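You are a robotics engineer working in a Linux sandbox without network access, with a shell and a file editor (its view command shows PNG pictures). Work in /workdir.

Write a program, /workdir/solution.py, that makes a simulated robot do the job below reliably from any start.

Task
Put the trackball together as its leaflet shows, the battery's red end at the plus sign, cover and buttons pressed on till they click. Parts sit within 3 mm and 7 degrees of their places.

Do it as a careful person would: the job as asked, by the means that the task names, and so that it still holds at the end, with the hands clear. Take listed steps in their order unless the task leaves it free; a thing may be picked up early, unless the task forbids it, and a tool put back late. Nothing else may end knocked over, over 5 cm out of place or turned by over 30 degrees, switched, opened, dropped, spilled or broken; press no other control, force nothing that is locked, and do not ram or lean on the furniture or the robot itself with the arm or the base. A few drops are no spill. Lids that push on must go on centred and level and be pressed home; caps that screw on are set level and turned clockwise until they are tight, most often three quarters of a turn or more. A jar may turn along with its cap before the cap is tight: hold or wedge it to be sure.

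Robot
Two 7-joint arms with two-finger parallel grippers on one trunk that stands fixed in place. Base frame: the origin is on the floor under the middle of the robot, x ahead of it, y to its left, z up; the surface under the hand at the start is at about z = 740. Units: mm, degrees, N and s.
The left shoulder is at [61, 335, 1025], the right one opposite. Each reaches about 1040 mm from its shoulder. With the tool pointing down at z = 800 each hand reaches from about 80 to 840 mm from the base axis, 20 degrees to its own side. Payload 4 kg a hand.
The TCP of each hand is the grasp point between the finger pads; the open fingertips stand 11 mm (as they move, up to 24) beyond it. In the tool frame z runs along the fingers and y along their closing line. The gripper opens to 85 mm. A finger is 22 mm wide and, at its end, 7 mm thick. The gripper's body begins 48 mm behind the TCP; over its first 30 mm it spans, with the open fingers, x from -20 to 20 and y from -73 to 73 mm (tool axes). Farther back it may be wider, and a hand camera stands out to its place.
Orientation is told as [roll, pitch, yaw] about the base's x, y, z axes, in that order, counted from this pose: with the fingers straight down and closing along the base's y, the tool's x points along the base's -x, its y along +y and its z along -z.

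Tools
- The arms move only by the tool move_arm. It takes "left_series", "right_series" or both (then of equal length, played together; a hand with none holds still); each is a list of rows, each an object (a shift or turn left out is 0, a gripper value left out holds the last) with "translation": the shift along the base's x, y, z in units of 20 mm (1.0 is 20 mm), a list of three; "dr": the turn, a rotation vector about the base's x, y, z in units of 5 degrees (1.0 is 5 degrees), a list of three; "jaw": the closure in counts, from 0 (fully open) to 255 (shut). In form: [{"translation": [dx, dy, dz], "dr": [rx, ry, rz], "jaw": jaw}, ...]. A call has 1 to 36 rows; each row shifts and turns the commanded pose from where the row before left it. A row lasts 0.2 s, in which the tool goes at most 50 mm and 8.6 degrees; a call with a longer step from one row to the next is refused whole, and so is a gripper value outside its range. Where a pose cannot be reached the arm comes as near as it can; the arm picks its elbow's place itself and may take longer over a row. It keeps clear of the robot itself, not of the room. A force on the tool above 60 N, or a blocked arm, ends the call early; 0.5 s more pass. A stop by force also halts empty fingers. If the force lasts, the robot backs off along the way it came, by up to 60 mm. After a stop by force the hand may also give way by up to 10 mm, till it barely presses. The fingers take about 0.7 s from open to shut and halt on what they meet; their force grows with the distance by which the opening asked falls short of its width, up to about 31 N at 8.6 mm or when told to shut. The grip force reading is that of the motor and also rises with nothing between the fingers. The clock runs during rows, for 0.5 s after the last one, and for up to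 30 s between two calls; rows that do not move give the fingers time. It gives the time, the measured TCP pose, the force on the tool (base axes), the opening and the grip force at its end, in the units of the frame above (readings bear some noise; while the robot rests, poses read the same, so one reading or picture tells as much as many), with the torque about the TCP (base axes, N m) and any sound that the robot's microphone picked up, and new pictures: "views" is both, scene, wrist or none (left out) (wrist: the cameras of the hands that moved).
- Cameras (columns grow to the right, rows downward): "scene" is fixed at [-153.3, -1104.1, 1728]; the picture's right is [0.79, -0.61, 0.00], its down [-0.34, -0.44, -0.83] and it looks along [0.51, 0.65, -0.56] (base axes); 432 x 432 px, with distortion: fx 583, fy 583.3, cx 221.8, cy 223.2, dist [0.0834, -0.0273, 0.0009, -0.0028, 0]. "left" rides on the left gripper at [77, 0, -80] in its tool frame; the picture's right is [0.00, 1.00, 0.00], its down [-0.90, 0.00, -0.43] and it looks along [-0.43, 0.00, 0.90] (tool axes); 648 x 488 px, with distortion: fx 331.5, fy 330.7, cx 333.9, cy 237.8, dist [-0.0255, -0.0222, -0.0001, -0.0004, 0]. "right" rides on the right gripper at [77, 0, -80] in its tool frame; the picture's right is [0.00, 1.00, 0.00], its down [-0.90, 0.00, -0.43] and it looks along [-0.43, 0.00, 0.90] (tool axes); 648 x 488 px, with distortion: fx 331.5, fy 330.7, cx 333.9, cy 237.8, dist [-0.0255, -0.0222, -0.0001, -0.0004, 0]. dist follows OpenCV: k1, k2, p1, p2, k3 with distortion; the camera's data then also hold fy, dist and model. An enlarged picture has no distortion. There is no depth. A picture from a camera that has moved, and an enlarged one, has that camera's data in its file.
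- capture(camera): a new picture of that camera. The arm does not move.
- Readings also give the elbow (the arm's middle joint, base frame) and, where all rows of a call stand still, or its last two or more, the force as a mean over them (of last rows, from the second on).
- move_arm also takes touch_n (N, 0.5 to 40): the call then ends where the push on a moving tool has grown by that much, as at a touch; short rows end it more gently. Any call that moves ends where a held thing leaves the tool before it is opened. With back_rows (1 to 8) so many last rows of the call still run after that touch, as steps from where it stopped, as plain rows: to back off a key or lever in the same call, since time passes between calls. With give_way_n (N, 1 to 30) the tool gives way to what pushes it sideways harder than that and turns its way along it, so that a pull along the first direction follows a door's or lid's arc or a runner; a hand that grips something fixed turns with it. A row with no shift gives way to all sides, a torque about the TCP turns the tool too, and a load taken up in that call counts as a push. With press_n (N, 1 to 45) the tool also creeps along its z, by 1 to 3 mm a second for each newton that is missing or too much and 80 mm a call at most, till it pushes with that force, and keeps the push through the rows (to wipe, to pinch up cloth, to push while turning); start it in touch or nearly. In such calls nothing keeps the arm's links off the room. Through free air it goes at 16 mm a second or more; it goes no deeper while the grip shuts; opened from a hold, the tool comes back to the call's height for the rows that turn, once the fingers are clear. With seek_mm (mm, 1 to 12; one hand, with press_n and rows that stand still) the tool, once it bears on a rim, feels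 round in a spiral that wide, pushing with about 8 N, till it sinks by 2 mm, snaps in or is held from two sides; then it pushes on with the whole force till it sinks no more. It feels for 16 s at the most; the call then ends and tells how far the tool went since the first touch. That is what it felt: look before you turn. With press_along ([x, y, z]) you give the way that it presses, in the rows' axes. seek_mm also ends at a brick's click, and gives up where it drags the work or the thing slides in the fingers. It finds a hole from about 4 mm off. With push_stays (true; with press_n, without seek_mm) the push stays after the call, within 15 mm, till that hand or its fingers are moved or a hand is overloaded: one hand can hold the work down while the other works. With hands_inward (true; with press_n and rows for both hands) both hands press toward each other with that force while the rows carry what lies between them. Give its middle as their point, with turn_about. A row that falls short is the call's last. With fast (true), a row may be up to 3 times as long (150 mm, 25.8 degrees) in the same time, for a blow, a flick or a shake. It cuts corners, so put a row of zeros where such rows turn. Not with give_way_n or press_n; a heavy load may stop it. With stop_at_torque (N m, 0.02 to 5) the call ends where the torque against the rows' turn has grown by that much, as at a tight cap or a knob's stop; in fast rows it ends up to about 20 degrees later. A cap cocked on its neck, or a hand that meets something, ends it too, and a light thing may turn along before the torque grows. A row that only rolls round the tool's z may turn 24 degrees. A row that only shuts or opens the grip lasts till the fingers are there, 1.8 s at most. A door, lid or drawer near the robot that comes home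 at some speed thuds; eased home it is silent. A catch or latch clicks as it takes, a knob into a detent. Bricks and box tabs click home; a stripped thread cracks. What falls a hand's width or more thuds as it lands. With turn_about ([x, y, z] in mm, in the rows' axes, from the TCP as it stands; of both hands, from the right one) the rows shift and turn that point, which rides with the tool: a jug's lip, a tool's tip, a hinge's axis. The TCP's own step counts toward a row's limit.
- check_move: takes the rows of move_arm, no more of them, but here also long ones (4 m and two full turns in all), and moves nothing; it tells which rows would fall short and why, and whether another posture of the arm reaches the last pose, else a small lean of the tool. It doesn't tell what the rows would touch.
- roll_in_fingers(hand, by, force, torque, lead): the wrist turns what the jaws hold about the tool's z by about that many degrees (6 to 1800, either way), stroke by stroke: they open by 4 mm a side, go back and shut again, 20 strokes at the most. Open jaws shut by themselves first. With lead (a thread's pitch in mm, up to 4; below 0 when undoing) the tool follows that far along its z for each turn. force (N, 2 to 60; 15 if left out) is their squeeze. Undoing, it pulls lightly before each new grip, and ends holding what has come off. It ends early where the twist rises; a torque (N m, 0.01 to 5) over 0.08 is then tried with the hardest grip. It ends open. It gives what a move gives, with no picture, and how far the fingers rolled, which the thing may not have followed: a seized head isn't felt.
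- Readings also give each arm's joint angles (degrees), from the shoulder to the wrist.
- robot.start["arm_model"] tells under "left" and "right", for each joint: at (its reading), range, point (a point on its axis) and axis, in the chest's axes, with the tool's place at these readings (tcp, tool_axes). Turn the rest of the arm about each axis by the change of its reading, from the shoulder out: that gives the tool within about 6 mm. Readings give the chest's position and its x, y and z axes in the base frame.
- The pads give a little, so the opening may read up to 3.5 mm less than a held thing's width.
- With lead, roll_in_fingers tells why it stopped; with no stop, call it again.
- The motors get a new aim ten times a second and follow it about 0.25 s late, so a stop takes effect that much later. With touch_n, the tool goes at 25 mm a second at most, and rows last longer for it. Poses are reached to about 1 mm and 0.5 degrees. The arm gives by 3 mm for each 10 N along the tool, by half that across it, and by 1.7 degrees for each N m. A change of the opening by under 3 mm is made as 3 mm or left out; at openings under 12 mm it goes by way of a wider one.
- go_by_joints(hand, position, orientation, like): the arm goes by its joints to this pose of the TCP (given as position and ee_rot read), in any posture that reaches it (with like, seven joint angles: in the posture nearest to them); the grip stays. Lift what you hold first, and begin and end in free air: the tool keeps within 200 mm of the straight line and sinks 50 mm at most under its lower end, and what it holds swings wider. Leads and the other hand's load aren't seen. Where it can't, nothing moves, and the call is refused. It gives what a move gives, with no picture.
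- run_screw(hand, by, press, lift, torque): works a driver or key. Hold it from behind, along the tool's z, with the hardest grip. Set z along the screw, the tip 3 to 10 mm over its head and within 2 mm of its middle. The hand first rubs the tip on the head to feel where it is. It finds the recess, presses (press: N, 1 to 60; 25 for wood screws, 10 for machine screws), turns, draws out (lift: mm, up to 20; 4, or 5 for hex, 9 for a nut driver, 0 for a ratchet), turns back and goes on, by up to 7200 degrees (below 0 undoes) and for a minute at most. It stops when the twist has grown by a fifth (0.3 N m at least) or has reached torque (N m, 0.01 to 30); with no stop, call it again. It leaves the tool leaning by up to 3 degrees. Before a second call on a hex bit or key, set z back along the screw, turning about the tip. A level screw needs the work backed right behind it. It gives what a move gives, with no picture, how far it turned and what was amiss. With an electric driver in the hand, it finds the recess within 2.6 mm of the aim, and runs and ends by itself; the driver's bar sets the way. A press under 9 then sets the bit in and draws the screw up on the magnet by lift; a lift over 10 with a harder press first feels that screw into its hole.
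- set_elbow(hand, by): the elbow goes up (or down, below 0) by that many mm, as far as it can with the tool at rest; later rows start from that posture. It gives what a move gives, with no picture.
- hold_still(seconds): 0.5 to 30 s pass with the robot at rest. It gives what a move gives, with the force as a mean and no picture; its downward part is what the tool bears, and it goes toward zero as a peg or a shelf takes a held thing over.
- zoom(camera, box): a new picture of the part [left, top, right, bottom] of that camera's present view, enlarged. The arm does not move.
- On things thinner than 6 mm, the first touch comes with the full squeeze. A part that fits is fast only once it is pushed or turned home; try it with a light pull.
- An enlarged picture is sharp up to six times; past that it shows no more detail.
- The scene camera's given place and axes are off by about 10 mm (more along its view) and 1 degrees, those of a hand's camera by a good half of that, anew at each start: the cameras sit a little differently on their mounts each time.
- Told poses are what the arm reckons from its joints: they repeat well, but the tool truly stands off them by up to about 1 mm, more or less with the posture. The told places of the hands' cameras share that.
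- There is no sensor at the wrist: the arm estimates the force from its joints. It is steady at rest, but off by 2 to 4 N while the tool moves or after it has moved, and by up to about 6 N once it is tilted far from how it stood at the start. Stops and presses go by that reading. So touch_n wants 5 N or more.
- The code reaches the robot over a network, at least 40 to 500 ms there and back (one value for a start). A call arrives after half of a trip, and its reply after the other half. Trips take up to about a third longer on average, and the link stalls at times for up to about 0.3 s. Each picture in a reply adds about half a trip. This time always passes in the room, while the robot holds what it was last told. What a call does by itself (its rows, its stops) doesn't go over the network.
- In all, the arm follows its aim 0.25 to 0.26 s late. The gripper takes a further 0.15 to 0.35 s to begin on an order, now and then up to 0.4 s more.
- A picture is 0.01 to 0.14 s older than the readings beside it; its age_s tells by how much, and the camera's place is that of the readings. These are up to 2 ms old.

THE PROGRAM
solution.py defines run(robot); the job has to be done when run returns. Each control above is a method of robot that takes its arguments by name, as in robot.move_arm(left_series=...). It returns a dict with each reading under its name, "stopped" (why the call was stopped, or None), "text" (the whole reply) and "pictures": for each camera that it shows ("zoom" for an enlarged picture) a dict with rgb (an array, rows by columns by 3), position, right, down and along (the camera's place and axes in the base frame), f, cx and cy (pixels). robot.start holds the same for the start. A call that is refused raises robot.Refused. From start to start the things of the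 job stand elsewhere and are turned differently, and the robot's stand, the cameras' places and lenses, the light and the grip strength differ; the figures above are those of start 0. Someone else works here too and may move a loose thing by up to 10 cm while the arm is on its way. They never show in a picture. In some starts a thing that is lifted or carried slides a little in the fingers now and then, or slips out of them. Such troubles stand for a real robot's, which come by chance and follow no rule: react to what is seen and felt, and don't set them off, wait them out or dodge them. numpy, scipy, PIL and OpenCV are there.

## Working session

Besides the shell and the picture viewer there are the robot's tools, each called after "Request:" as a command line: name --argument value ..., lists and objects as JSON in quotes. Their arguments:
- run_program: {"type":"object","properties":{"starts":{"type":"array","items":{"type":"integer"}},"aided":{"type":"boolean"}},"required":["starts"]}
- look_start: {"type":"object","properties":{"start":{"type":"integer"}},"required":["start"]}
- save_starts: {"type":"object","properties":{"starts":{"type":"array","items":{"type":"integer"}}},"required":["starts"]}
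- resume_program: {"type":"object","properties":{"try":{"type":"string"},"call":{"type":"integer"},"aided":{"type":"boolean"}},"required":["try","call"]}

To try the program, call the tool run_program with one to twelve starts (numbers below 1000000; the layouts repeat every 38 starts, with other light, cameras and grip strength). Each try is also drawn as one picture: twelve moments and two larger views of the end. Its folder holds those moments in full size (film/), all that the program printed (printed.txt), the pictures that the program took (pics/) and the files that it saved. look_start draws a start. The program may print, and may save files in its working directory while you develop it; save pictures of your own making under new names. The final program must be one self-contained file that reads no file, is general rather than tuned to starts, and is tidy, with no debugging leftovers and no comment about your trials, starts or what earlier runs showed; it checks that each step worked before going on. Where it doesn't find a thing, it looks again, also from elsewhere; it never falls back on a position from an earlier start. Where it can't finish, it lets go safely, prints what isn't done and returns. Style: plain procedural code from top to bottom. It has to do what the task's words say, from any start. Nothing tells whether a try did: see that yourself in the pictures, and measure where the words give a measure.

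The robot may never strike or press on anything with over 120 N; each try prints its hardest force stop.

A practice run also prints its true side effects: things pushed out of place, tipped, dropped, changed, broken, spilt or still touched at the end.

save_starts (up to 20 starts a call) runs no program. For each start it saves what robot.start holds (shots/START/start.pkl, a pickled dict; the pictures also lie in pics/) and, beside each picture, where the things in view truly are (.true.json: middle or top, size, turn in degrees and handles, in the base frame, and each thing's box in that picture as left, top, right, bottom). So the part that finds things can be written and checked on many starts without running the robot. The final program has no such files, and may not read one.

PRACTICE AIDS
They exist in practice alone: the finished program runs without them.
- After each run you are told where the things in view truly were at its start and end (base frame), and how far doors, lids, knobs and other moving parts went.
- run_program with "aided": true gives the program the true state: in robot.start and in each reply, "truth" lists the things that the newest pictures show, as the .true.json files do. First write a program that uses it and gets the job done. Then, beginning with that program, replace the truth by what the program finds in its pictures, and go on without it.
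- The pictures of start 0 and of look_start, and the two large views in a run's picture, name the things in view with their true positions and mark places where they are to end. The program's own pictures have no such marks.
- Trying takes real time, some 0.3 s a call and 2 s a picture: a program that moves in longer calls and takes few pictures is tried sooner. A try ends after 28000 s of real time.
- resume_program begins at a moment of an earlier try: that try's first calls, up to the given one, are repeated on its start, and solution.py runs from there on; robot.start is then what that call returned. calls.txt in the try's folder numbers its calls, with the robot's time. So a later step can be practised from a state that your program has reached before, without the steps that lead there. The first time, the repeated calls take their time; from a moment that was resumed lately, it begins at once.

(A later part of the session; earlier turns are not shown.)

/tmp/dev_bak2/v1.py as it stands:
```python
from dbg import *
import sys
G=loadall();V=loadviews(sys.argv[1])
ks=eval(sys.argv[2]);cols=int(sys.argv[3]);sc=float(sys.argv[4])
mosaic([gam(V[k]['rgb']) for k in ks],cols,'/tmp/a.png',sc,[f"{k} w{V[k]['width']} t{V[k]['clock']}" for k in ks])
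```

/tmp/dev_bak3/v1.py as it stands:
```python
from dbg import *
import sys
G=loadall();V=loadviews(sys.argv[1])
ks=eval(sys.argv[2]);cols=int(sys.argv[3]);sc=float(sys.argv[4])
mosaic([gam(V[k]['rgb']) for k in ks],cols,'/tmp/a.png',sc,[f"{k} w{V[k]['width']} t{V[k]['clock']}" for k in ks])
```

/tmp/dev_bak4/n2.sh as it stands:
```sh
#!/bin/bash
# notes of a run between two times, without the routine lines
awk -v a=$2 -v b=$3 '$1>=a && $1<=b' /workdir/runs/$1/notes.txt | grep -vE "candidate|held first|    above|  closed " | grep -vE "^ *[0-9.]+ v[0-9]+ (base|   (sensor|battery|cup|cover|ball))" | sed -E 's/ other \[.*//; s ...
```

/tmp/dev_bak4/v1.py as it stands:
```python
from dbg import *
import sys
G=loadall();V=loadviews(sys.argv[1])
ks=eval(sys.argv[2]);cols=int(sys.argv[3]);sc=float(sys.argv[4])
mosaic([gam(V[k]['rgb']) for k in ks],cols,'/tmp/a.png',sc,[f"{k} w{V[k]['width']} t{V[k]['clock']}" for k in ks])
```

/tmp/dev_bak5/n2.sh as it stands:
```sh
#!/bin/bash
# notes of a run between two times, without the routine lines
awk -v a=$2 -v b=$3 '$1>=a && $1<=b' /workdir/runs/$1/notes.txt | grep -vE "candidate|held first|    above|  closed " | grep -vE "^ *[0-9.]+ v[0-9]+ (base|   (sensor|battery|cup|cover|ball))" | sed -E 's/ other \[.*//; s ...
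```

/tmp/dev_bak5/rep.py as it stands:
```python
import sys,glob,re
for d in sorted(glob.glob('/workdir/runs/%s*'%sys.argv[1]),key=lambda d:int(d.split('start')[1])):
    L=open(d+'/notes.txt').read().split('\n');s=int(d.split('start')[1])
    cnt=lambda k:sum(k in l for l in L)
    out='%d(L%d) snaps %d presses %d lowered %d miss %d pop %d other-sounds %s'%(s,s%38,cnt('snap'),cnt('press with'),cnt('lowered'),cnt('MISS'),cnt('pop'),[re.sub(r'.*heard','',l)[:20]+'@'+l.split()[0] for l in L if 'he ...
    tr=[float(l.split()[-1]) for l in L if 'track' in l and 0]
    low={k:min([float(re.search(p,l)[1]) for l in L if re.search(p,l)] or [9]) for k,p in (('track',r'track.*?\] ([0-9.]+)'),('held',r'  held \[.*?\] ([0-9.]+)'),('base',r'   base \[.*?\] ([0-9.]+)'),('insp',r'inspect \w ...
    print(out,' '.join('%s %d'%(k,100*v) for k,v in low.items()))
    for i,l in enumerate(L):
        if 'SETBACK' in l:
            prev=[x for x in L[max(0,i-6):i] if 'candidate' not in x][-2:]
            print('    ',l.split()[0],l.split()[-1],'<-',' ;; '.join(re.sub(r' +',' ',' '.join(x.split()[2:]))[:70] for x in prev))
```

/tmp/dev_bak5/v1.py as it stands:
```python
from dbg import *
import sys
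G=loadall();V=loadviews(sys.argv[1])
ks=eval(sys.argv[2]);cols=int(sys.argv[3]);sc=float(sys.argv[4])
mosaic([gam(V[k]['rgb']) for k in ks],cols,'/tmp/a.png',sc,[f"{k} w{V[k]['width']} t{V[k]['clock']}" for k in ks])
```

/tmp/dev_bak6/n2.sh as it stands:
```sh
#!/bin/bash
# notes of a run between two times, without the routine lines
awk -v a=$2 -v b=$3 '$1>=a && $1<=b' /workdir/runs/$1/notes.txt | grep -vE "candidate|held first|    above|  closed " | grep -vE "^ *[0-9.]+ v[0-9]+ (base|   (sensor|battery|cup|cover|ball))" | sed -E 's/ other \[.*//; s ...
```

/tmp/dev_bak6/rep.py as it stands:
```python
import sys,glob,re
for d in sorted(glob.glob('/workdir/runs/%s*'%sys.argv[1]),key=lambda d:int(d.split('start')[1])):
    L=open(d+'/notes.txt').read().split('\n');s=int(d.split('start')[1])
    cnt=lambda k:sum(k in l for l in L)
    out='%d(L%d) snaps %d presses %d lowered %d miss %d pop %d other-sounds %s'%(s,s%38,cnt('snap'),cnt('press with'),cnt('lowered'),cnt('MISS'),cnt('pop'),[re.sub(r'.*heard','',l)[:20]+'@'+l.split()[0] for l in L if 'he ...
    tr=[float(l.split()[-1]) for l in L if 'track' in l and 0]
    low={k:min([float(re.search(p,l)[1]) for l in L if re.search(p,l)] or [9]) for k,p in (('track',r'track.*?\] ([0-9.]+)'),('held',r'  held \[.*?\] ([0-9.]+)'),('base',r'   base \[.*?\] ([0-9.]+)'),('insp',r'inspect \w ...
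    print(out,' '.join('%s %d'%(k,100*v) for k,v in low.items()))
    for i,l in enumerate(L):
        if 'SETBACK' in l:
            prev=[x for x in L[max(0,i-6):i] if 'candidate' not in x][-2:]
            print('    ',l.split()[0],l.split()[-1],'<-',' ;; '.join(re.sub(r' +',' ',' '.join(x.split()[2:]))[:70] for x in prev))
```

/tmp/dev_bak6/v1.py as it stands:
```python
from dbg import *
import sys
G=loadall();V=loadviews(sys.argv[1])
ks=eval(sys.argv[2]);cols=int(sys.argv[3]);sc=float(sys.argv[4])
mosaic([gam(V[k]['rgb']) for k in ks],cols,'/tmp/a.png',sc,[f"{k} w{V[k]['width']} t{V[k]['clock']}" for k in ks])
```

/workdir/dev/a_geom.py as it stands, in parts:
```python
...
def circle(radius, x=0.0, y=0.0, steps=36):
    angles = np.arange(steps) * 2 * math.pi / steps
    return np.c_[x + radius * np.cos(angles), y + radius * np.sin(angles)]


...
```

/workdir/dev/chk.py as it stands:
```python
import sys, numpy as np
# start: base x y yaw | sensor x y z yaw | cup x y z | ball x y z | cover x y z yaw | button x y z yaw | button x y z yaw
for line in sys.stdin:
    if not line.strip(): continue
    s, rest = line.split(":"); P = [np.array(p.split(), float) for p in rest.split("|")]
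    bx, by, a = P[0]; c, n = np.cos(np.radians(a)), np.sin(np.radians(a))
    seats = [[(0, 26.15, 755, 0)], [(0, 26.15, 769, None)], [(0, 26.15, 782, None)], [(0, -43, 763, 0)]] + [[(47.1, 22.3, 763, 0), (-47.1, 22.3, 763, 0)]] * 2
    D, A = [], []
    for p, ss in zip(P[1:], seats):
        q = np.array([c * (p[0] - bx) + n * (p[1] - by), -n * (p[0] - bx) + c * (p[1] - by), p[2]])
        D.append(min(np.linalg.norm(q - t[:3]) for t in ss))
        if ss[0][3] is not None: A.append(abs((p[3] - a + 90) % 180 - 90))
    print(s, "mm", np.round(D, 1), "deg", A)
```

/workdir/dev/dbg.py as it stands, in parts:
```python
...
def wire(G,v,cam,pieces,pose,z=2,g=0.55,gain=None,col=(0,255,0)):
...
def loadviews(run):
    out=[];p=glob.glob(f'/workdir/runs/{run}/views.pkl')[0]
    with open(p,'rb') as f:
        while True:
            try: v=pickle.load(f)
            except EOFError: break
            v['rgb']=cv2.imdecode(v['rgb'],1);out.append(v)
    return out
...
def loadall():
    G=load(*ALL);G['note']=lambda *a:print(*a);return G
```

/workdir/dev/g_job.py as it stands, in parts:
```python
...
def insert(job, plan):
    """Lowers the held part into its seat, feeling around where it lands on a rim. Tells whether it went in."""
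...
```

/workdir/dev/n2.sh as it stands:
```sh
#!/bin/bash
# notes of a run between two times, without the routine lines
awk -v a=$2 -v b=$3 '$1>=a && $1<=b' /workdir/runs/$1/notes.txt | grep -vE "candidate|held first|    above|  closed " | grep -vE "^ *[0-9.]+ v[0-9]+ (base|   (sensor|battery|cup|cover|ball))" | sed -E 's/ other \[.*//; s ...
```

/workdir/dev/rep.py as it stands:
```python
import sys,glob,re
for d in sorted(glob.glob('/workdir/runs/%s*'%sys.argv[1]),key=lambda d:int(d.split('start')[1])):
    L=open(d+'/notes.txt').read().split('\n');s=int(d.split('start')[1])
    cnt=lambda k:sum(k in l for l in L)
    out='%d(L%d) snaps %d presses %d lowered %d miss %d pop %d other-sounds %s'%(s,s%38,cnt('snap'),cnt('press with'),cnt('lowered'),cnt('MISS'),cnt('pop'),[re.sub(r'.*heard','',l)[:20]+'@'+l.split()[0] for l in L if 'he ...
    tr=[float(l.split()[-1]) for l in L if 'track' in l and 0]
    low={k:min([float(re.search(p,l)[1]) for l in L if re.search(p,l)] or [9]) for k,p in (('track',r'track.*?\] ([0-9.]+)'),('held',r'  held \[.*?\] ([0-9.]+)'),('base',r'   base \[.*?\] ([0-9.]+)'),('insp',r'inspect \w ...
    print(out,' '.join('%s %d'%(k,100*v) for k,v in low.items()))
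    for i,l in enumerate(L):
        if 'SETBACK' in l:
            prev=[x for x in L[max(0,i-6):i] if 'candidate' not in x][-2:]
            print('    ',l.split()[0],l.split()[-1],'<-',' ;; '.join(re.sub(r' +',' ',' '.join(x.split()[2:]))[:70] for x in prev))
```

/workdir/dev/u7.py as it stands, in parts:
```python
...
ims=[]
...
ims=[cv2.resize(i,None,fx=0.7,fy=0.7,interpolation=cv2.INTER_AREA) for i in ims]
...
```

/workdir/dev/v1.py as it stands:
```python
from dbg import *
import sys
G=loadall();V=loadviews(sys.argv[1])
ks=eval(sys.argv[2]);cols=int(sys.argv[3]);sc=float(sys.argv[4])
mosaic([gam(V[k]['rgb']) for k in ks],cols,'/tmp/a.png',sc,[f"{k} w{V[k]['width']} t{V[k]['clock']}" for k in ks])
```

```bash
cd /workdir/dev && python3 rep.py 044 | cut -c1-260
```

```text
202(L12) snaps 3 presses 3 lowered 10 miss 0 pop 0 other-sounds [] track 78 held 81 base 86 insp 80 still 78
203(L13) snaps 3 presses 3 lowered 7 miss 0 pop 0 other-sounds [] track 87 held 76 base 82 insp 75 still 80
204(L14) snaps 3 presses 3 lowered 9 miss 0 pop 0 other-sounds [] track 74 held 75 base 82 insp 68 still 70
205(L15) snaps 3 presses 3 lowered 7 miss 1 pop 0 other-sounds [] track 77 held 70 base 82 insp 73 still 78
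     87.9 ['sensor'] <- [move_arm] ['stopped in row 9 (left hand): the held thing left the too ;; MISS left [-16.28 -59.44 -0.17 -0.13 -0.22 47.37] [ 29.9 51.6 23.3 74.
     173.2 ['sensor'] <- held [ 0.05 0.05 -0.08 -0.02 0.09 0.06] 0.78 ;; [move_arm] ["stopped in row 5 (right hand): the force on the tool chan
206(L16) snaps 3 presses 3 lowered 7 miss 0 pop 0 other-sounds [] track 83 held 71 base 80 insp 71 still 80
207(L17) snaps 3 presses 3 lowered 7 miss 0 pop 0 other-sounds [] track 81 held 72 base 77 insp 69 still 72
208(L18) snaps 3 presses 3 lowered 11 miss 0 pop 0 other-sounds [] track 85 held 75 base 80 insp 74 still 75
209(L19) snaps 3 presses 3 lowered 10 miss 0 pop 0 other-sounds [] track 79 held 76 base 77 insp 75 still 82
210(L20) snaps 3 presses 3 lowered 9 miss 0 pop 0 other-sounds [] track 85 held 73 base 75 insp 68 still 65
211(L21) snaps 3 presses 3 lowered 7 miss 0 pop 0 other-sounds [] track 87 held 67 base 81 insp 73 still 76
212(L22) snaps 3 presses 3 lowered 7 miss 10 pop 0 other-sounds [] track 71 held 77 base 77 insp 72 still 76
     115.3 ['sensor'] <- [move_arm] ['stopped in row 12 (left hand): the held thing left the to ;; MISS left [80.67 36.8 -0.16 0.15 0.41 98.53] [ 37.3 51.9 28.2 76.2 -26
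     212.7 ['sensor'] <- held first [-0.13 -0.01 0.26 -0. 0.01 0.01] 0.85 ;; held [-0.13 -0.01 0.26 -0. 0.01 0.01] 0.85
     291.9 ['cup'] <- [move_arm] ['stopped in row 4 (left hand): the held thing left the too ;; MISS left [ 53.85 -110.79 0.49 0.13 0.08 40.17] [ 16.9 48.8 16.4 79.3 
     540.0 ['button'] <- held [ 0.03 0.07 -0.01 -0. 0.01 0.01] 0.82 ;; [move_arm] ["stopped in row 5 (left hand): the force on the tool chang
     557.6 ['button'] <- [move_arm] ['stopped in row 13 (left hand): the held thing left the to ;; MISS left [120.09 120.44 -11.13 -10.81 43.3 143.64] [22.3 46.4 -8.6 81
     653.2 ['button'] <- held [ 0.45 0.03 -0.68 -0.01 0.01 0.01] 0.91 ;; [move_arm] ["stopped in row 5 (left hand): the force on the tool chang
     697.1 ['button'] <- pick at [527.07 63.79 749.75] 179.82 open 66 ;; down [-2.91 42.47 72.04 -4. -1.48 72.1 ]
     796.6 ['button'] <- held [ 0.06 0.06 -0.06 -0. 0.03 0.02] 0.95 ;; [move_arm] ["stopped in row 5 (left hand): the force on the tool chang
213(L23) snaps 3 presses 3 lowered 25 miss 0 pop 0 other-sounds [] track 0 held 87 base 76 insp 77 still 82
     248.4 ['cover'] <- PLAN cover left 38 [-95.67 5. -0. ] [-0.84 5. 0. ] [-1.74 0. 37.86] 1. ;; track cover 1 [0. 0. 0. 0. 0. 0.] 0.00 [ 0. 0. -0. 0. -0. -0.] 0.00
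```

```bash
cd /workdir/dev && ./n2.sh 044_start212 100 920 210 | grep -v "track\|button \[\|held\| base \[\|still\|grip \[" | head -90
```

```text
104.6 v15 pick at [520.76 71.45 740. ] 82.72 open 38 
108.6 v15 down [-0.03 -0.68 -0.29 0.08 -0.24 0.19]
115.3 v16 MISS left [80.67 36.8 -0.16 0.15 0.41 98.53] [ 37.3 51.9 28.2 76.2 -26.4 58.2 5.4]
115.3 v16 SETBACK ['sensor']
147.2 v25 PLAN sensor left 18 [-114.81 -0.73 0.11] [90. -0. 0.] [ 0. -0. 27.91] 6.50 True
192.3 v27 pick at [583.04 96.95 749.66] 154.96 open 32 
196.4 v27 down [ 0.17 0.79 -0.11 0.17 0.29 -0.35]
199.9 v28 set down [528. 72. 748.]
212.7 v29 SETBACK ['sensor']
212.7 v29 PLAN sensor left 24 [-179.69 0.21 -0.17] [-91.41 -0. 0. ] [ 0. 0. 25.45] 1.33 False
218.8 v31 pick at [527.56 71.93 740. ] 0.20 open 38 
222.7 v31 down [ 0.01 -0.36 0.86 -0.16 -0.24 -0.13]
235.2 v36 STOP 4 the force on the tool change
235.2 v36 lowered (0, 0) [ 0.18 -0.5 0.02] fall 0.00 [-0.3 1.3 0.3]
244.3 v38 inspect sensor 0.73 [[0.62 0.42]] 
244.3 v38 PLAN battery left 14 [166.2 -0. 0. ] [88.39 -0. 0. ] [-0. 0. 22.19] 3.17 False
250.5 v40 pick at [688.48 306.75 747.1 ] -15.63 open 28 
254.3 v40 down [-0.47 0.02 0.2 -0.17 -0.22 0.17]
267.0 v45 STOP 5 the force on the tool change
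267.0 v45 lowered (0, 0) [-0.11 -0.11 0.97] fall 0.00 [0. 1.6 3. ]
275.1 v47 inspect battery 0.92 [[0.78 1.13]] 
275.1 v47 PLAN cup left 52 [-150.73 0. -0. ] [-91.48 -0. 0. ] [ 0. 0. 24.8] 0.00 False
281.4 v49 pick at [595.16 300.91 740. ] -0.31 open 66 
285.3 v49 down [-0.73 -0.71 0.42 0.1 -0.01 -0.12]
290.8 v50 MISS left [ 53.85 -110.79 0.49 0.13 0.08 40.17] [ 16.9 48.8 16.4 79.3 -15.3 53.9 -45.1]
291.9 v50 SETBACK ['cup']
322.2 v59 PLAN cup left 52 [-148.73 -0. 0. ] [-91.27 -0. 0. ] [ 0. 0. 24.8] 0.00 False
354.8 v61 pick at [605.16 285.01 740. ] 1.34 open 66 
358.7 v61 down [-0.8 -0.37 0.01 0.03 -0. 0.22]
372.0 v66 lowered (0, 0) [ 0.37 0.36 -0.39] fall 0.00 [-2. 0.5 1.1]
381.8 v68 inspect cup 0.82 [[0.51 1.19]] 
381.8 v68 PLAN cover left 38 [56.52 -0. 0. ] [-91.6 -0. 0. ] [ 0. 0. 33.94] 0.33 False
388.8 v70 pick at [524. -27.22 740. ] 56.27 open 52 
392.8 v70 down [-0.46 -0.12 -0.14 -0.17 -0.03 -0.07]
408.5 v75 STOP 5 the force on the tool change
408.5 v75 lowered (0, 0) [0.13 0.01 1.76] fall 0.00 [0.7 2.1 2.2]
417.7 v77 inspect cover 1.00 [[0.94 0.98]] 
417.7 v77 press with left 0.14 [88.35 -0. 0. ]
424.7 v77 press [0.4 0.3 3.3] [ 0.55 -0.06 0.98]
425.9 v77 press [-1. 0.6 9.5] [ 0.75 -0.16 0.88]
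427.0 v77 press [-2.6 1.3 14.3] [ 0.95 -0.16 0.78]
428.2 v77 press [-4.6 3.3 20.7] [ 0.95 -0.16 0.68]
429.4 v77 [move_arm] ['heard: snap']
429.4 v77 press [-6.3 4.4 25.1] [ 0.75 0.24 -0.32]
435.5 v79 PLAN button left 20 [ 2.71 0. -0. ] [178.49 -0. 0. ] [ 0. 0. 39.34] 4.78 False
446.0 v81 pick at [605.83 -53.28 747. ] 3.02 open 34 
449.9 v81 down [ 0.32 0.47 -0.11 -0.04 -0.23 0.14]
464.4 v86 lowered (0, 0) [-0.83 -0.05 6.57] fall 5.50 [1.4 0.5 2.4]
472.7 v88 inspect button 0.96 [[ 1. 4.18] [94.59 4.18]] 
472.7 v88 press with left 0.14 [88.99 -0. 0. ]
479.8 v88 press [ 0.4 -1.5 1.8] [-0.13 -0.04 -0.14]
481.0 v88 press [-1. -0.7 6.6] [ 0.27 -0.14 -0.34]
482.1 v88 [move_arm] ['heard: snap']
482.1 v88 press [-2.6 -0.5 10.3] [ 0.17 0.16 -1.04]
488.1 v90 PLAN button left 52 [98.09 -0. 0. ] [90. -0. -0.] [16. -0. 15.8] 17.40 True
522.6 v92 pick at [602.43 24.77 749.75] -172.68 open 66 
526.5 v92 down [ 0.32 0.17 0.85 0.34 -0.09 0.08]
530.8 v93 set down [528. 32. 753.]
536.5 v94 STOP 5 the force on the tool change
540.0 v94 SETBACK ['button']
540.0 v94 PLAN button left 52 [89.71 56.1 -0.31] [-91.56 -34. 0. ] [ 2.95 -0. 29.06] 13.13 False
545.1 v96 pick at [528.22 31.04 749.75] 0.22 open 57 
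549.0 v96 down [-0.38 0.92 -0.86 -0.34 0.11 -0.16]
556.5 v97 MISS left [120.09 120.44 -11.13 -10.81 43.3 143.64] [22.3 46.4 -8.6 81.1 8.2 53.3 27.3]
557.6 v97 SETBACK ['button']
588.1 v106 PLAN button left 52 [101.88 48. 0. ] [-90. -42. -0.] [ 5.92 -0. 9.77] 28.39 True
630.2 v108 pick at [519.79 157.05 762. ] 11.55 open 66 
634.3 v108 down [ 0.1 0.5 -0.27 0.23 -0.07 0.13]
638.2 v109 set down [528. 64. 753.]
650.0 v110 STOP 5 the force on the tool change
653.2 v110 SETBACK ['button']
653.2 v110 PLAN button left 52 [ 90.1 -41.7 -0.12] [88.28 48. 0. ] [-8.89 -0. 26.5 ] 15.54 False
688.2 v110 MISS left [ 1.75 15.22 -1.02 1. 0.22 -86.96] [ 19.1 75.2 -8.2 26. -6.8 117.4 -21.7]
689.2 v110 MISS left [ 2.75 14.02 -0.12 0.99 0.19 -84.96] [ 18.4 75.8 -14.5 25.3 -0.6 117.9 -21.9]
690.2 v110 MISS left [ 3.75 13.72 0.88 1.43 0.33 -82.98] [ 18.9 75.6 -14.3 25.9 0.3 117.6 -20.1]
691.8 v111 MISS left [ 2.51 -46.53 -30.79 2.2 0.85 -81.96] [ 20.3 74.9 -9.3 26.3 -3. 117.4 -17.5]
692.7 v111 MISS left [ 3.51 -46.63 -30.89 2.2 0.81 -80.06] [ 20.9 75.2 -9.2 25.7 -2.1 117.9 -15.9]
693.7 v111 MISS left [ 4.41 -45.83 -30.79 2.68 1.04 -78.52] [ 21.4 74.6 -9.1 26.8 -1.4 117.2 -14.7]
693.7 v112 pick at [527.07 63.79 749.75] 179.82 open 66 
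696.2 v112 down [-2.91 42.47 72.04 -4. -1.48 72.1 ]
697.1 v112 SETBACK ['button']
698.7 v112 MISS left [ 20.1 -34.74 5.67 -5.21 -37.36 16.76] [ 24.2 72.1 -3.7 27.3 -2.9 117.6 -8.4]
730.5 v121 PLAN button left 52 [-90.28 -0. 0. ] [90. -0. -0.] [16. -0. 15.8] 19.40 True
775.6 v123 pick at [527.6 63.32 749.75] -0.25 open 66 
779.5 v123 down [ 0.29 0.64 -0.56 -0.07 0.02 -0.05]
783.8 v124 set down [528. 24. 753.]
793.1 v125 STOP 5 the force on the tool change
796.6 v125 SETBACK ['button']
796.6 v125 PLAN button left 52 [89.47 56.3 -0.49] [-91.71 -34. 0. ] [ 0.71 -0. 27.75] 18.67 False
831.6 v127 pick at [528.19 23.41 749.75] 0.08 open 66 
```

```bash
cd /workdir/dev && ./n2.sh 044_start213 0 920 160 | grep  "lowered\|PLAN\|inspect" | head -60; python3 chk.py <<'EOF' | sed 's/np.float64//g'
202: 542 -33 127|521 -49 755 -53|521 -50 769|521 -50 782|577 -7 763 -53|553 -84 763 -53|496 -9 763 -54
203: 703 41 2|703 67 755 -178|703 67 769|703 67 782|705 -2 763 2|655 62 763 -178|749 65 763 -178
204: 666 14 -87|692 14 755 93|692 15 769|692 15 782|623 12 763 93|686 62 763 -87|691 -32 763 -88
205: 594 115 -169|599 89 755 -169|599 89 769|599 89 782|585 157 763 11|552 84 763 11|644 102 763 -169
206: 608 0 -90|635 0 755 -90|635 1 769|635 1 782|565 0 763 90|630 -47 763 -91|631 47 763 91
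207: 635 -3 -91|661 -3 755 -91|661 -5 769|661 -5 782|592 -3 763 89|656 -51 763 89|657 43 763 -91
208: 546 62 -65|570 72 755 115|570 73 769|570 73 782|507 43 763 -65|586 28 763 -65|546 113 763 -65
209: 560 -18 -99|585 -22 755 -100|585 -22 769|585 -22 782|517 -10 763 81|589 25 763 81|574 -67 763 -100
210: 637 15 -91|663 14 755 -91|663 14 769|663 14 782|594 16 763 -91|657 -32 763 89|660 62 763 88
211: 632 -109 -87|658 -107 755 93|657 -107 769|657 -107 782|589 -111 763 93|651 -61 763 -87|656 -155 763 -87
212: 647 140 -91|0 0 0 0|674 139 769|674 139 782|604 141 763 -91|671 187 763 -92|668 93 763 89
213: 566 -14 -1|566 12 755 179|565 12 769|565 12 782|565 -57 763 -1|519 9 763 179|613 7 763 179
EOF
```

```text
67.2 v14 PLAN sensor left 24 [108. 0. -0.] [-1.02 0. -0. ] [ 0. 0. 25.45] 14.50 False
110.9 v21 lowered (0, 0) [0.06 0.57 8.41] fall 0.00 [-1. 0.7 -0.2]
113.2 v21 lowered (0, 0.5) [0.07 0.37 8.61] fall 0.00 [-0.6 0.7 0.6]
115.6 v21 lowered (0, -0.5) [0.67 0.17 8.81] fall 0.00 [-1.4 1.3 0.7]
118.0 v21 lowered (-0.8, 0) [-1.43 -0.15 7.01] fall 0.00 [-1. 2.1 0.5]
120.4 v21 lowered (0.8, 0) [ 0.56 -0.17 8.61] fall 0.00 [-0.8 0.9 1.1]
127.5 v25 lowered (0, 0) [-0.17 -0.1 8.51] fall 0.00 [-2.3 2.2 1. ]
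129.9 v25 lowered (0, 0.5) [0.03 0.4 8.61] fall 0.00 [-0.5 0.9 2.3]
132.3 v25 lowered (0, -0.5) [ 0.14 -0.59 11.31] fall 0.00 [0.2 0.9 1.3]
134.8 v25 lowered (-0.8, 0) [-0.87 0.15 7.81] fall 0.00 [-1.6 -1.7 1. ]
137.2 v25 lowered (0.8, 0) [ 0.83 -0.19 8.71] fall 0.00 [-0.1 -0.8 0.4]
139.8 v25 lowered (0, 1.0) [ 0.42 1.31 11.01] fall 0.00 [-0.2 0.6 0.4]
142.1 v25 lowered (0, -1.0) [ 0.14 -1.09 11.01] fall 0.00 [-1.1 1.2 -0.3]
144.7 v25 lowered (-1.8, 0) [-1.57 -0.01 6.91] fall 0.00 [-1.6 -0.3 0.1]
147.0 v25 lowered (1.8, 0) [ 1.53 -0.08 8.81] fall 0.00 [-1.5 -0.1 -0.3]
149.3 v25 lowered (0, -1.8) [-0.16 -0.45 8.71] fall 0.00 [-2.6 3.7 2. ]
151.8 v25 lowered (0, 1.8) [0.23 0.21 8.71] fall 0.00 [-0.6 0.2 -0.2]
154.3 v25 lowered (1.6, 0.8) [1.72 0.58 8.81] fall 0.00 [-0.6 -0.2 0.2]
157.5 v25 lowered (-1.6, 0.8) [-1.78 0.58 6.81] fall 0.00 [-0.5 0.7 0.6]
160.0 v25 lowered (-1.6, -0.8) [-0.38 0.1 5.31] fall 0.00 [2.7 2.7 1.1]
168.2 v27 inspect sensor 0.89 [[0.4 0.63]] 
168.2 v27 PLAN battery left 14 [56.82 0. 0. ] [-0.82 -0. 0. ] [ 0. 0. 20.49] 1.00 False
193.8 v34 lowered (0, 0) [ 0.74 -0.48 -0.21] fall 0.00 [-0.3 -0.1 1.6]
201.8 v36 inspect battery 0.89 [[0.82 2.22]] 
201.8 v36 PLAN cup left 52 [-148.17 -0. -0. ] [-0.82 0. 0. ] [ 0. 0. 24.8] 0.00 False
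231.6 v43 lowered (0, 0) [-0.04 0.03 0.3 ] fall 0.00 [-1.2 0.1 0.1]
239.4 v45 inspect cup 0.95 [[0.48 0.96]] 
239.4 v45 PLAN cover left 38 [-95.67 5. -0. ] [-0.84 5. 0. ] [-1.74 0. 37.86] 1.53 False
276.3 v52 PLAN cover left 38 [83.66 0. 0. ] [178.94 0. 0. ] [ 0. 0. 33.94] 0.33 False
316.7 v59 lowered (0, 0) [-0.3 -0.14 1.99] fall 0.00 [-0.5 -0.3 0.4]
324.6 v61 inspect cover 1.00 [[0.64 3.3 ]] 
343.9 v63 PLAN button right 20 [179.61 0. 0. ] [89.03 -0. 0. ] [ 0. 0. 39.34] 4.76 False
383.6 v70 lowered (0, 0) [-0.16 -0.43 4.29] fall 4.50 [ 1.4 -1.1 -0.2]
393.7 v72 inspect button 0.99 [[ 1.85 10.27] [94.39 10.27]] 
409.3 v74 PLAN button right 20 [179.21 -0. 0. ] [89.04 -0. 0. ] [ 0. 0. 39.34] 4.91 False
433.2 v81 lowered (0, 0) [-0.38 -0.15 5.83] fall 5.50 [ 0.7 -0.5 0.3]
443.3 v83 inspect button 0.96 [[93.9 0.69] [ 2.01 0.69]] 
458.9 v85 PLAN ball right 44 [105. -0. -0.] [-0.91 0. -0. ] [-0. 0. 16.14] 0.80 False
486.2 v89 lowered (0, 0) [ 0.16 -0.3 1.8 ] fall 1.00 [ 2.4 0.7 -0.9]
494.3 v91 inspect ball 0.77 [[1.05 0. ]] 
202 mm [0.3 1.3 1.3 0.7 0.5 0.2] deg [(0.0), (0.0), (0.0), (1.0)]
203 mm [0.9 0.9 0.9 0.5 0.4 0.3] deg [(0.0), (0.0), (0.0), (0.0)]
204 mm [1.4 0.4 0.4 0.3 0.3 0.3] deg [(0.0), (0.0), (0.0), (1.0)]
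205 mm [0.3 0.3 0.3 0.8 0.1 0.5] deg [(0.0), (0.0), (0.0), (0.0)]
206 mm [0.9 1.3 1.3 0.  0.3 0.7] deg [(0.0), (0.0), (1.0), (1.0)]
207 mm [0.5 1.6 1.6 0.8 0.7 1.3] deg [(0.0), (0.0), (0.0), (0.0)]
208 mm [1.1 0.3 0.3 0.8 0.7 1.2] deg [(0.0), (0.0), (0.0), (0.0)]
209 mm [0.8 0.8 0.8 1.4 0.4 1.2] deg [(1.0), (0.0), (0.0), (1.0)]
210 mm [0.6 0.6 0.6 0.2 1.6 0.3] deg [(0.0), (0.0), (0.0), (1.0)]
211 mm [0.6 1.3 1.3 0.3 0.8 0.7] deg [(0.0), (0.0), (0.0), (0.0)]
212 mm [1.0211e+03 1.0000e+00 1.0000e+00 2.0000e-01 9.0000e-01 7.0000e-01] deg [(89.0), (0.0), (1.0), (0.0)]
213 mm [0.5 1.5 1.5 0.2 0.3 0.7] deg [(0.0), (0.0), (0.0), (0.0)]
```

```bash
cd /workdir/dev && ./n2.sh 044_start213 40 170 200 | grep -v "button \[\|STOP" | head -50; grep -n "above" /workdir/runs/044_start213/notes.txt | head -3
```

```text
44.1 v10 calibrate right [-3.3 3.19 -3.32 -0.97 -0.24 0.34] [0.75 0.93 0.99 0.99 0.99 0.95 0.91] [1301. 340. 803. 356.]
67.2 v14 calibrate left [-12.15 -0.29 4.87 0.04 -0.02 -0.44] [0.95 0.97 0.97 1. 0.95 0.93 0.91] [1255. 384. 789. 383.]
67.2 v14 base [-0.63 0.19 -0.09 -0. -0.02 -0.29] 0.76 803
67.2 v14 PLAN sensor left 24 [108. 0. -0.] [-1.02 0. -0. ] [ 0. 0. 25.45] 14.50 False
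91.2 v15 track sensor 1 [ 1.64 1.99 -0.08 -0.03 0.31 -1.86] 1.00 [ 0.02 0.01 0.08 0.02 -0.31 -0.01] 1.00
93.4 v16 track sensor 1 [ 0.29 -0.29 0.5 0. 0.18 0.06] 0.99 [-0.03 0.21 -0.5 -0. -0.18 -0.07] 1.00
93.4 v16 track sensor 2 [-0.21 0.08 -0.24 0.33 0.65 0.12] 0.99 [ 0.06 -0.04 0.24 -0.33 -0.66 0.02] 0.99
93.4 v16 pick at [ 436.78 -155.34 740. ] 106.25 open 29 
97.6 v16 down [ 0.65 0.44 0.24 0.47 -0.15 0.17]
99.2 v17 grip [ 0.05 -0.09 0.06 -0.02 0.08 -0.21] 0.97 
105.1 v18 held [-0.02 -0.13 -0.16 -0. -0.02 0.03] 0.99 
105.1 v19 base [ 0.5 -0.12 -0.02 0.01 -0.01 0.33] 1.00 96
107.3 v20 held [-0.05 -0.13 -0.14 -0. -0.01 0.02] 0.98 
107.3 v21 base [ 0.09 -0.3 -0.14 0.01 -0. 0.08] 1.00 80
110.9 v21 lowered (0, 0) [0.06 0.57 8.41] fall 0.00 [-1. 0.7 -0.2]
113.2 v21 lowered (0, 0.5) [0.07 0.37 8.61] fall 0.00 [-0.6 0.7 0.6]
115.6 v21 lowered (0, -0.5) [0.67 0.17 8.81] fall 0.00 [-1.4 1.3 0.7]
118.0 v21 lowered (-0.8, 0) [-1.43 -0.15 7.01] fall 0.00 [-1. 2.1 0.5]
120.4 v21 lowered (0.8, 0) [ 0.56 -0.17 8.61] fall 0.00 [-0.8 0.9 1.1]
121.8 v22 held [-0.02 -0.11 -0.21 -0.01 -0.04 0.04] 0.99 
121.8 v23 base [-0.05 -0.29 -0.11 0.01 -0.01 -0.08] 1.00 101
124.0 v24 held [-0.03 -0.13 -0.16 -0.01 -0.02 0.06] 0.98 
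124.0 v25 base [-0.05 -0.11 -0.12 0.01 -0.01 0.03] 1.00 80
127.5 v25 lowered (0, 0) [-0.17 -0.1 8.51] fall 0.00 [-2.3 2.2 1. ]
129.9 v25 lowered (0, 0.5) [0.03 0.4 8.61] fall 0.00 [-0.5 0.9 2.3]
132.3 v25 lowered (0, -0.5) [ 0.14 -0.59 11.31] fall 0.00 [0.2 0.9 1.3]
134.8 v25 lowered (-0.8, 0) [-0.87 0.15 7.81] fall 0.00 [-1.6 -1.7 1. ]
137.2 v25 lowered (0.8, 0) [ 0.83 -0.19 8.71] fall 0.00 [-0.1 -0.8 0.4]
139.8 v25 lowered (0, 1.0) [ 0.42 1.31 11.01] fall 0.00 [-0.2 0.6 0.4]
142.1 v25 lowered (0, -1.0) [ 0.14 -1.09 11.01] fall 0.00 [-1.1 1.2 -0.3]
144.7 v25 lowered (-1.8, 0) [-1.57 -0.01 6.91] fall 0.00 [-1.6 -0.3 0.1]
147.0 v25 lowered (1.8, 0) [ 1.53 -0.08 8.81] fall 0.00 [-1.5 -0.1 -0.3]
149.3 v25 lowered (0, -1.8) [-0.16 -0.45 8.71] fall 0.00 [-2.6 3.7 2. ]
151.8 v25 lowered (0, 1.8) [0.23 0.21 8.71] fall 0.00 [-0.6 0.2 -0.2]
154.3 v25 lowered (1.6, 0.8) [1.72 0.58 8.81] fall 0.00 [-0.6 -0.2 0.2]
157.5 v25 lowered (-1.6, 0.8) [-1.78 0.58 6.81] fall 0.00 [-0.5 0.7 0.6]
160.0 v25 lowered (-1.6, -0.8) [-0.38 0.1 5.31] fall 0.00 [2.7 2.7 1.1]
168.2 v27 base [ 0.23 0.45 0.07 0.01 -0.02 -0.17] 0.99 358
168.2 v27 inspect sensor 0.89 [[0.4 0.63]] 
168.2 v27 PLAN battery left 14 [56.82 0. 0. ] [-0.82 -0. 0. ] [ 0. 0. 20.49] 1.00 False
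41: 109.3 v21     above [ 0.27  0.22 12.31] [ 0.05 -0.09 -0.06]
44: 111.8 v21     above [ 0.51  0.03 11.21] [ 0.05 -0.19 -0.06]
47: 114.2 v21     above [-0.03  0.11 10.31] [ 0.25 -0.09 -0.06]
```

```bash
cd /workdir/dev && python3 v1.py 044_start213 "[14,15,16,17,18,19,20,25,26]" 3 0.65
```

```text
(no output)
```

View /tmp/a.png

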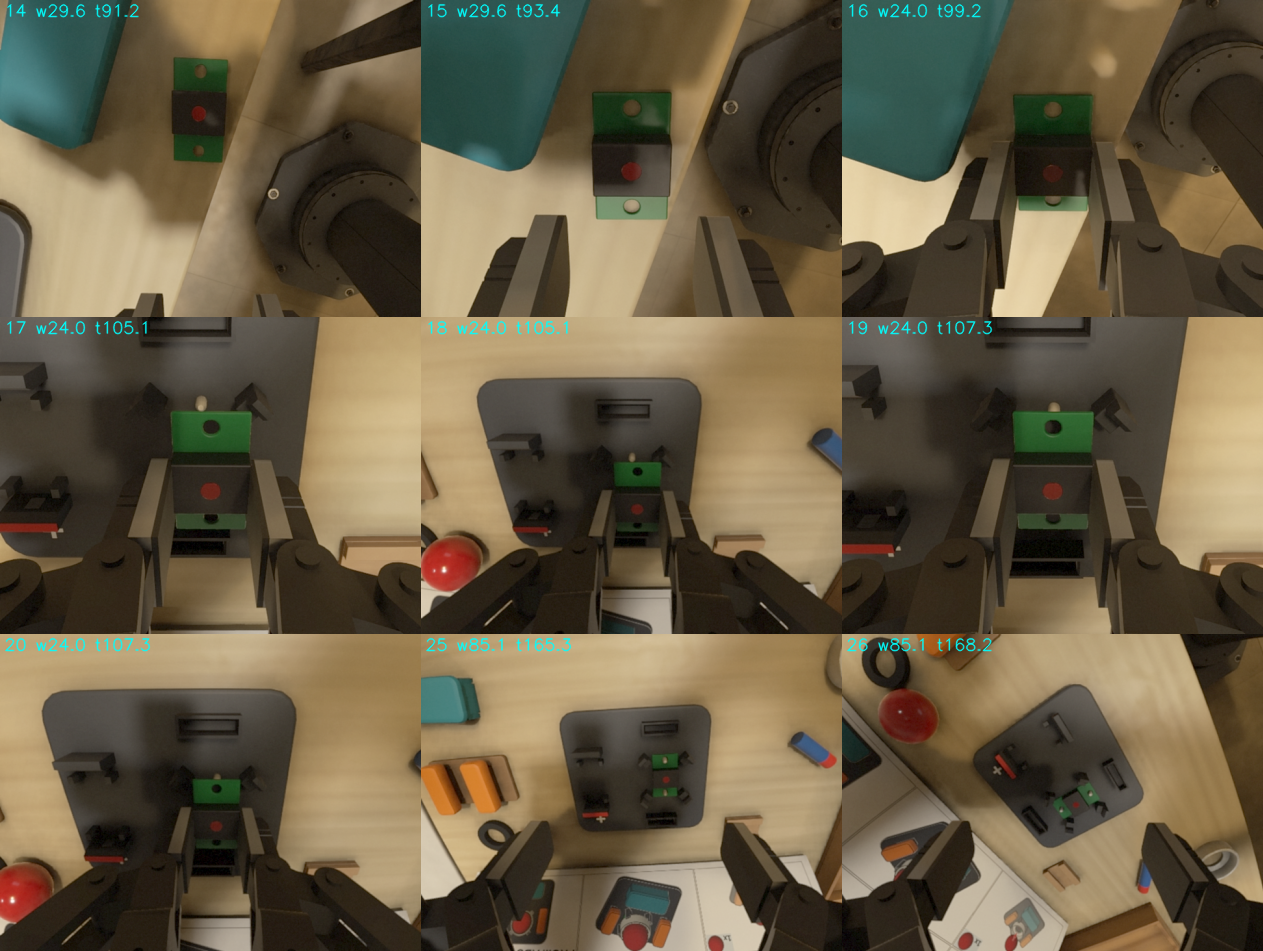

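```bash
cd /workdir/dev && cat > /tmp/ov.py <<'EOF'
import sys; sys.path.insert(0,'/workdir/dev')
from dbg import *
G=loadall();V=loadviews('044_start213');ims=[]
for k,kb in ((19,21),(20,21),(16,16),(15,16)):
    v=V[k];cam=G['camera_pose'](v,v['mounts'])
    if k in(19,20): im=wire(G,v,cam,G['SHAPES']['base'],V[kb]['base'],z=2)
    else:
        p=[p for p in V[kb]['loose'] if p['kind']=='sensor'][0]['pose'];im=wire(G,v,cam,G['SHAPES']['sensor'],p,z=2)
    pads=G['visible_pads'](round(v['width'],1))[0]
    v2=dict(v,rgb=im[...,::-1].copy())
    for piece in pads:
        for q in G['project'](v,G['apply'](G['inverse'](cam)@v['tool'],piece['edges'][:,:3])):
            q=(q+0.5)*2-0.5;cv2.circle(im,(int(q[0]),int(q[1])),1,(0,0,255),-1)
    h,w=im.shape[:2];ims.append(im[h//2-350:h//2+250,w//2-350:w//2+350])
    print(k,v['mounts'],v['tool'][:3,3],v['focal'])
cv2.imwrite('/tmp/a.png',np.vstack([np.hstack(ims[:2]),np.hstack(ims[2:])]))
EOF
python3 /tmp/ov.py
```

```text
19 {'left': array([-12.15,  -0.29,   4.87,   0.04,  -0.02,  -0.44]), 'right': array([-3.3 ,  3.19, -3.32, -0.97, -0.24,  0.34])} [568.36  11.02 790.45] [560.7 560.7]
20 {'left': array([-12.15,  -0.29,   4.87,   0.04,  -0.02,  -0.44]), 'right': array([-3.3 ,  3.19, -3.32, -0.97, -0.24,  0.34])} [568.37  10.93 790.67] [331.5 330.7]
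16 {'left': array([-12.15,  -0.29,   4.87,   0.04,  -0.02,  -0.44]), 'right': array([-3.3 ,  3.19, -3.32, -0.97, -0.24,  0.34])} [ 437.38 -155.37  765.98] [560.8 560.8]
15 {'left': array([-12.15,  -0.29,   4.87,   0.04,  -0.02,  -0.44]), 'right': array([-3.3 ,  3.19, -3.32, -0.97, -0.24,  0.34])} [ 436.83 -155.61  811.2 ] [768. 768.]
```

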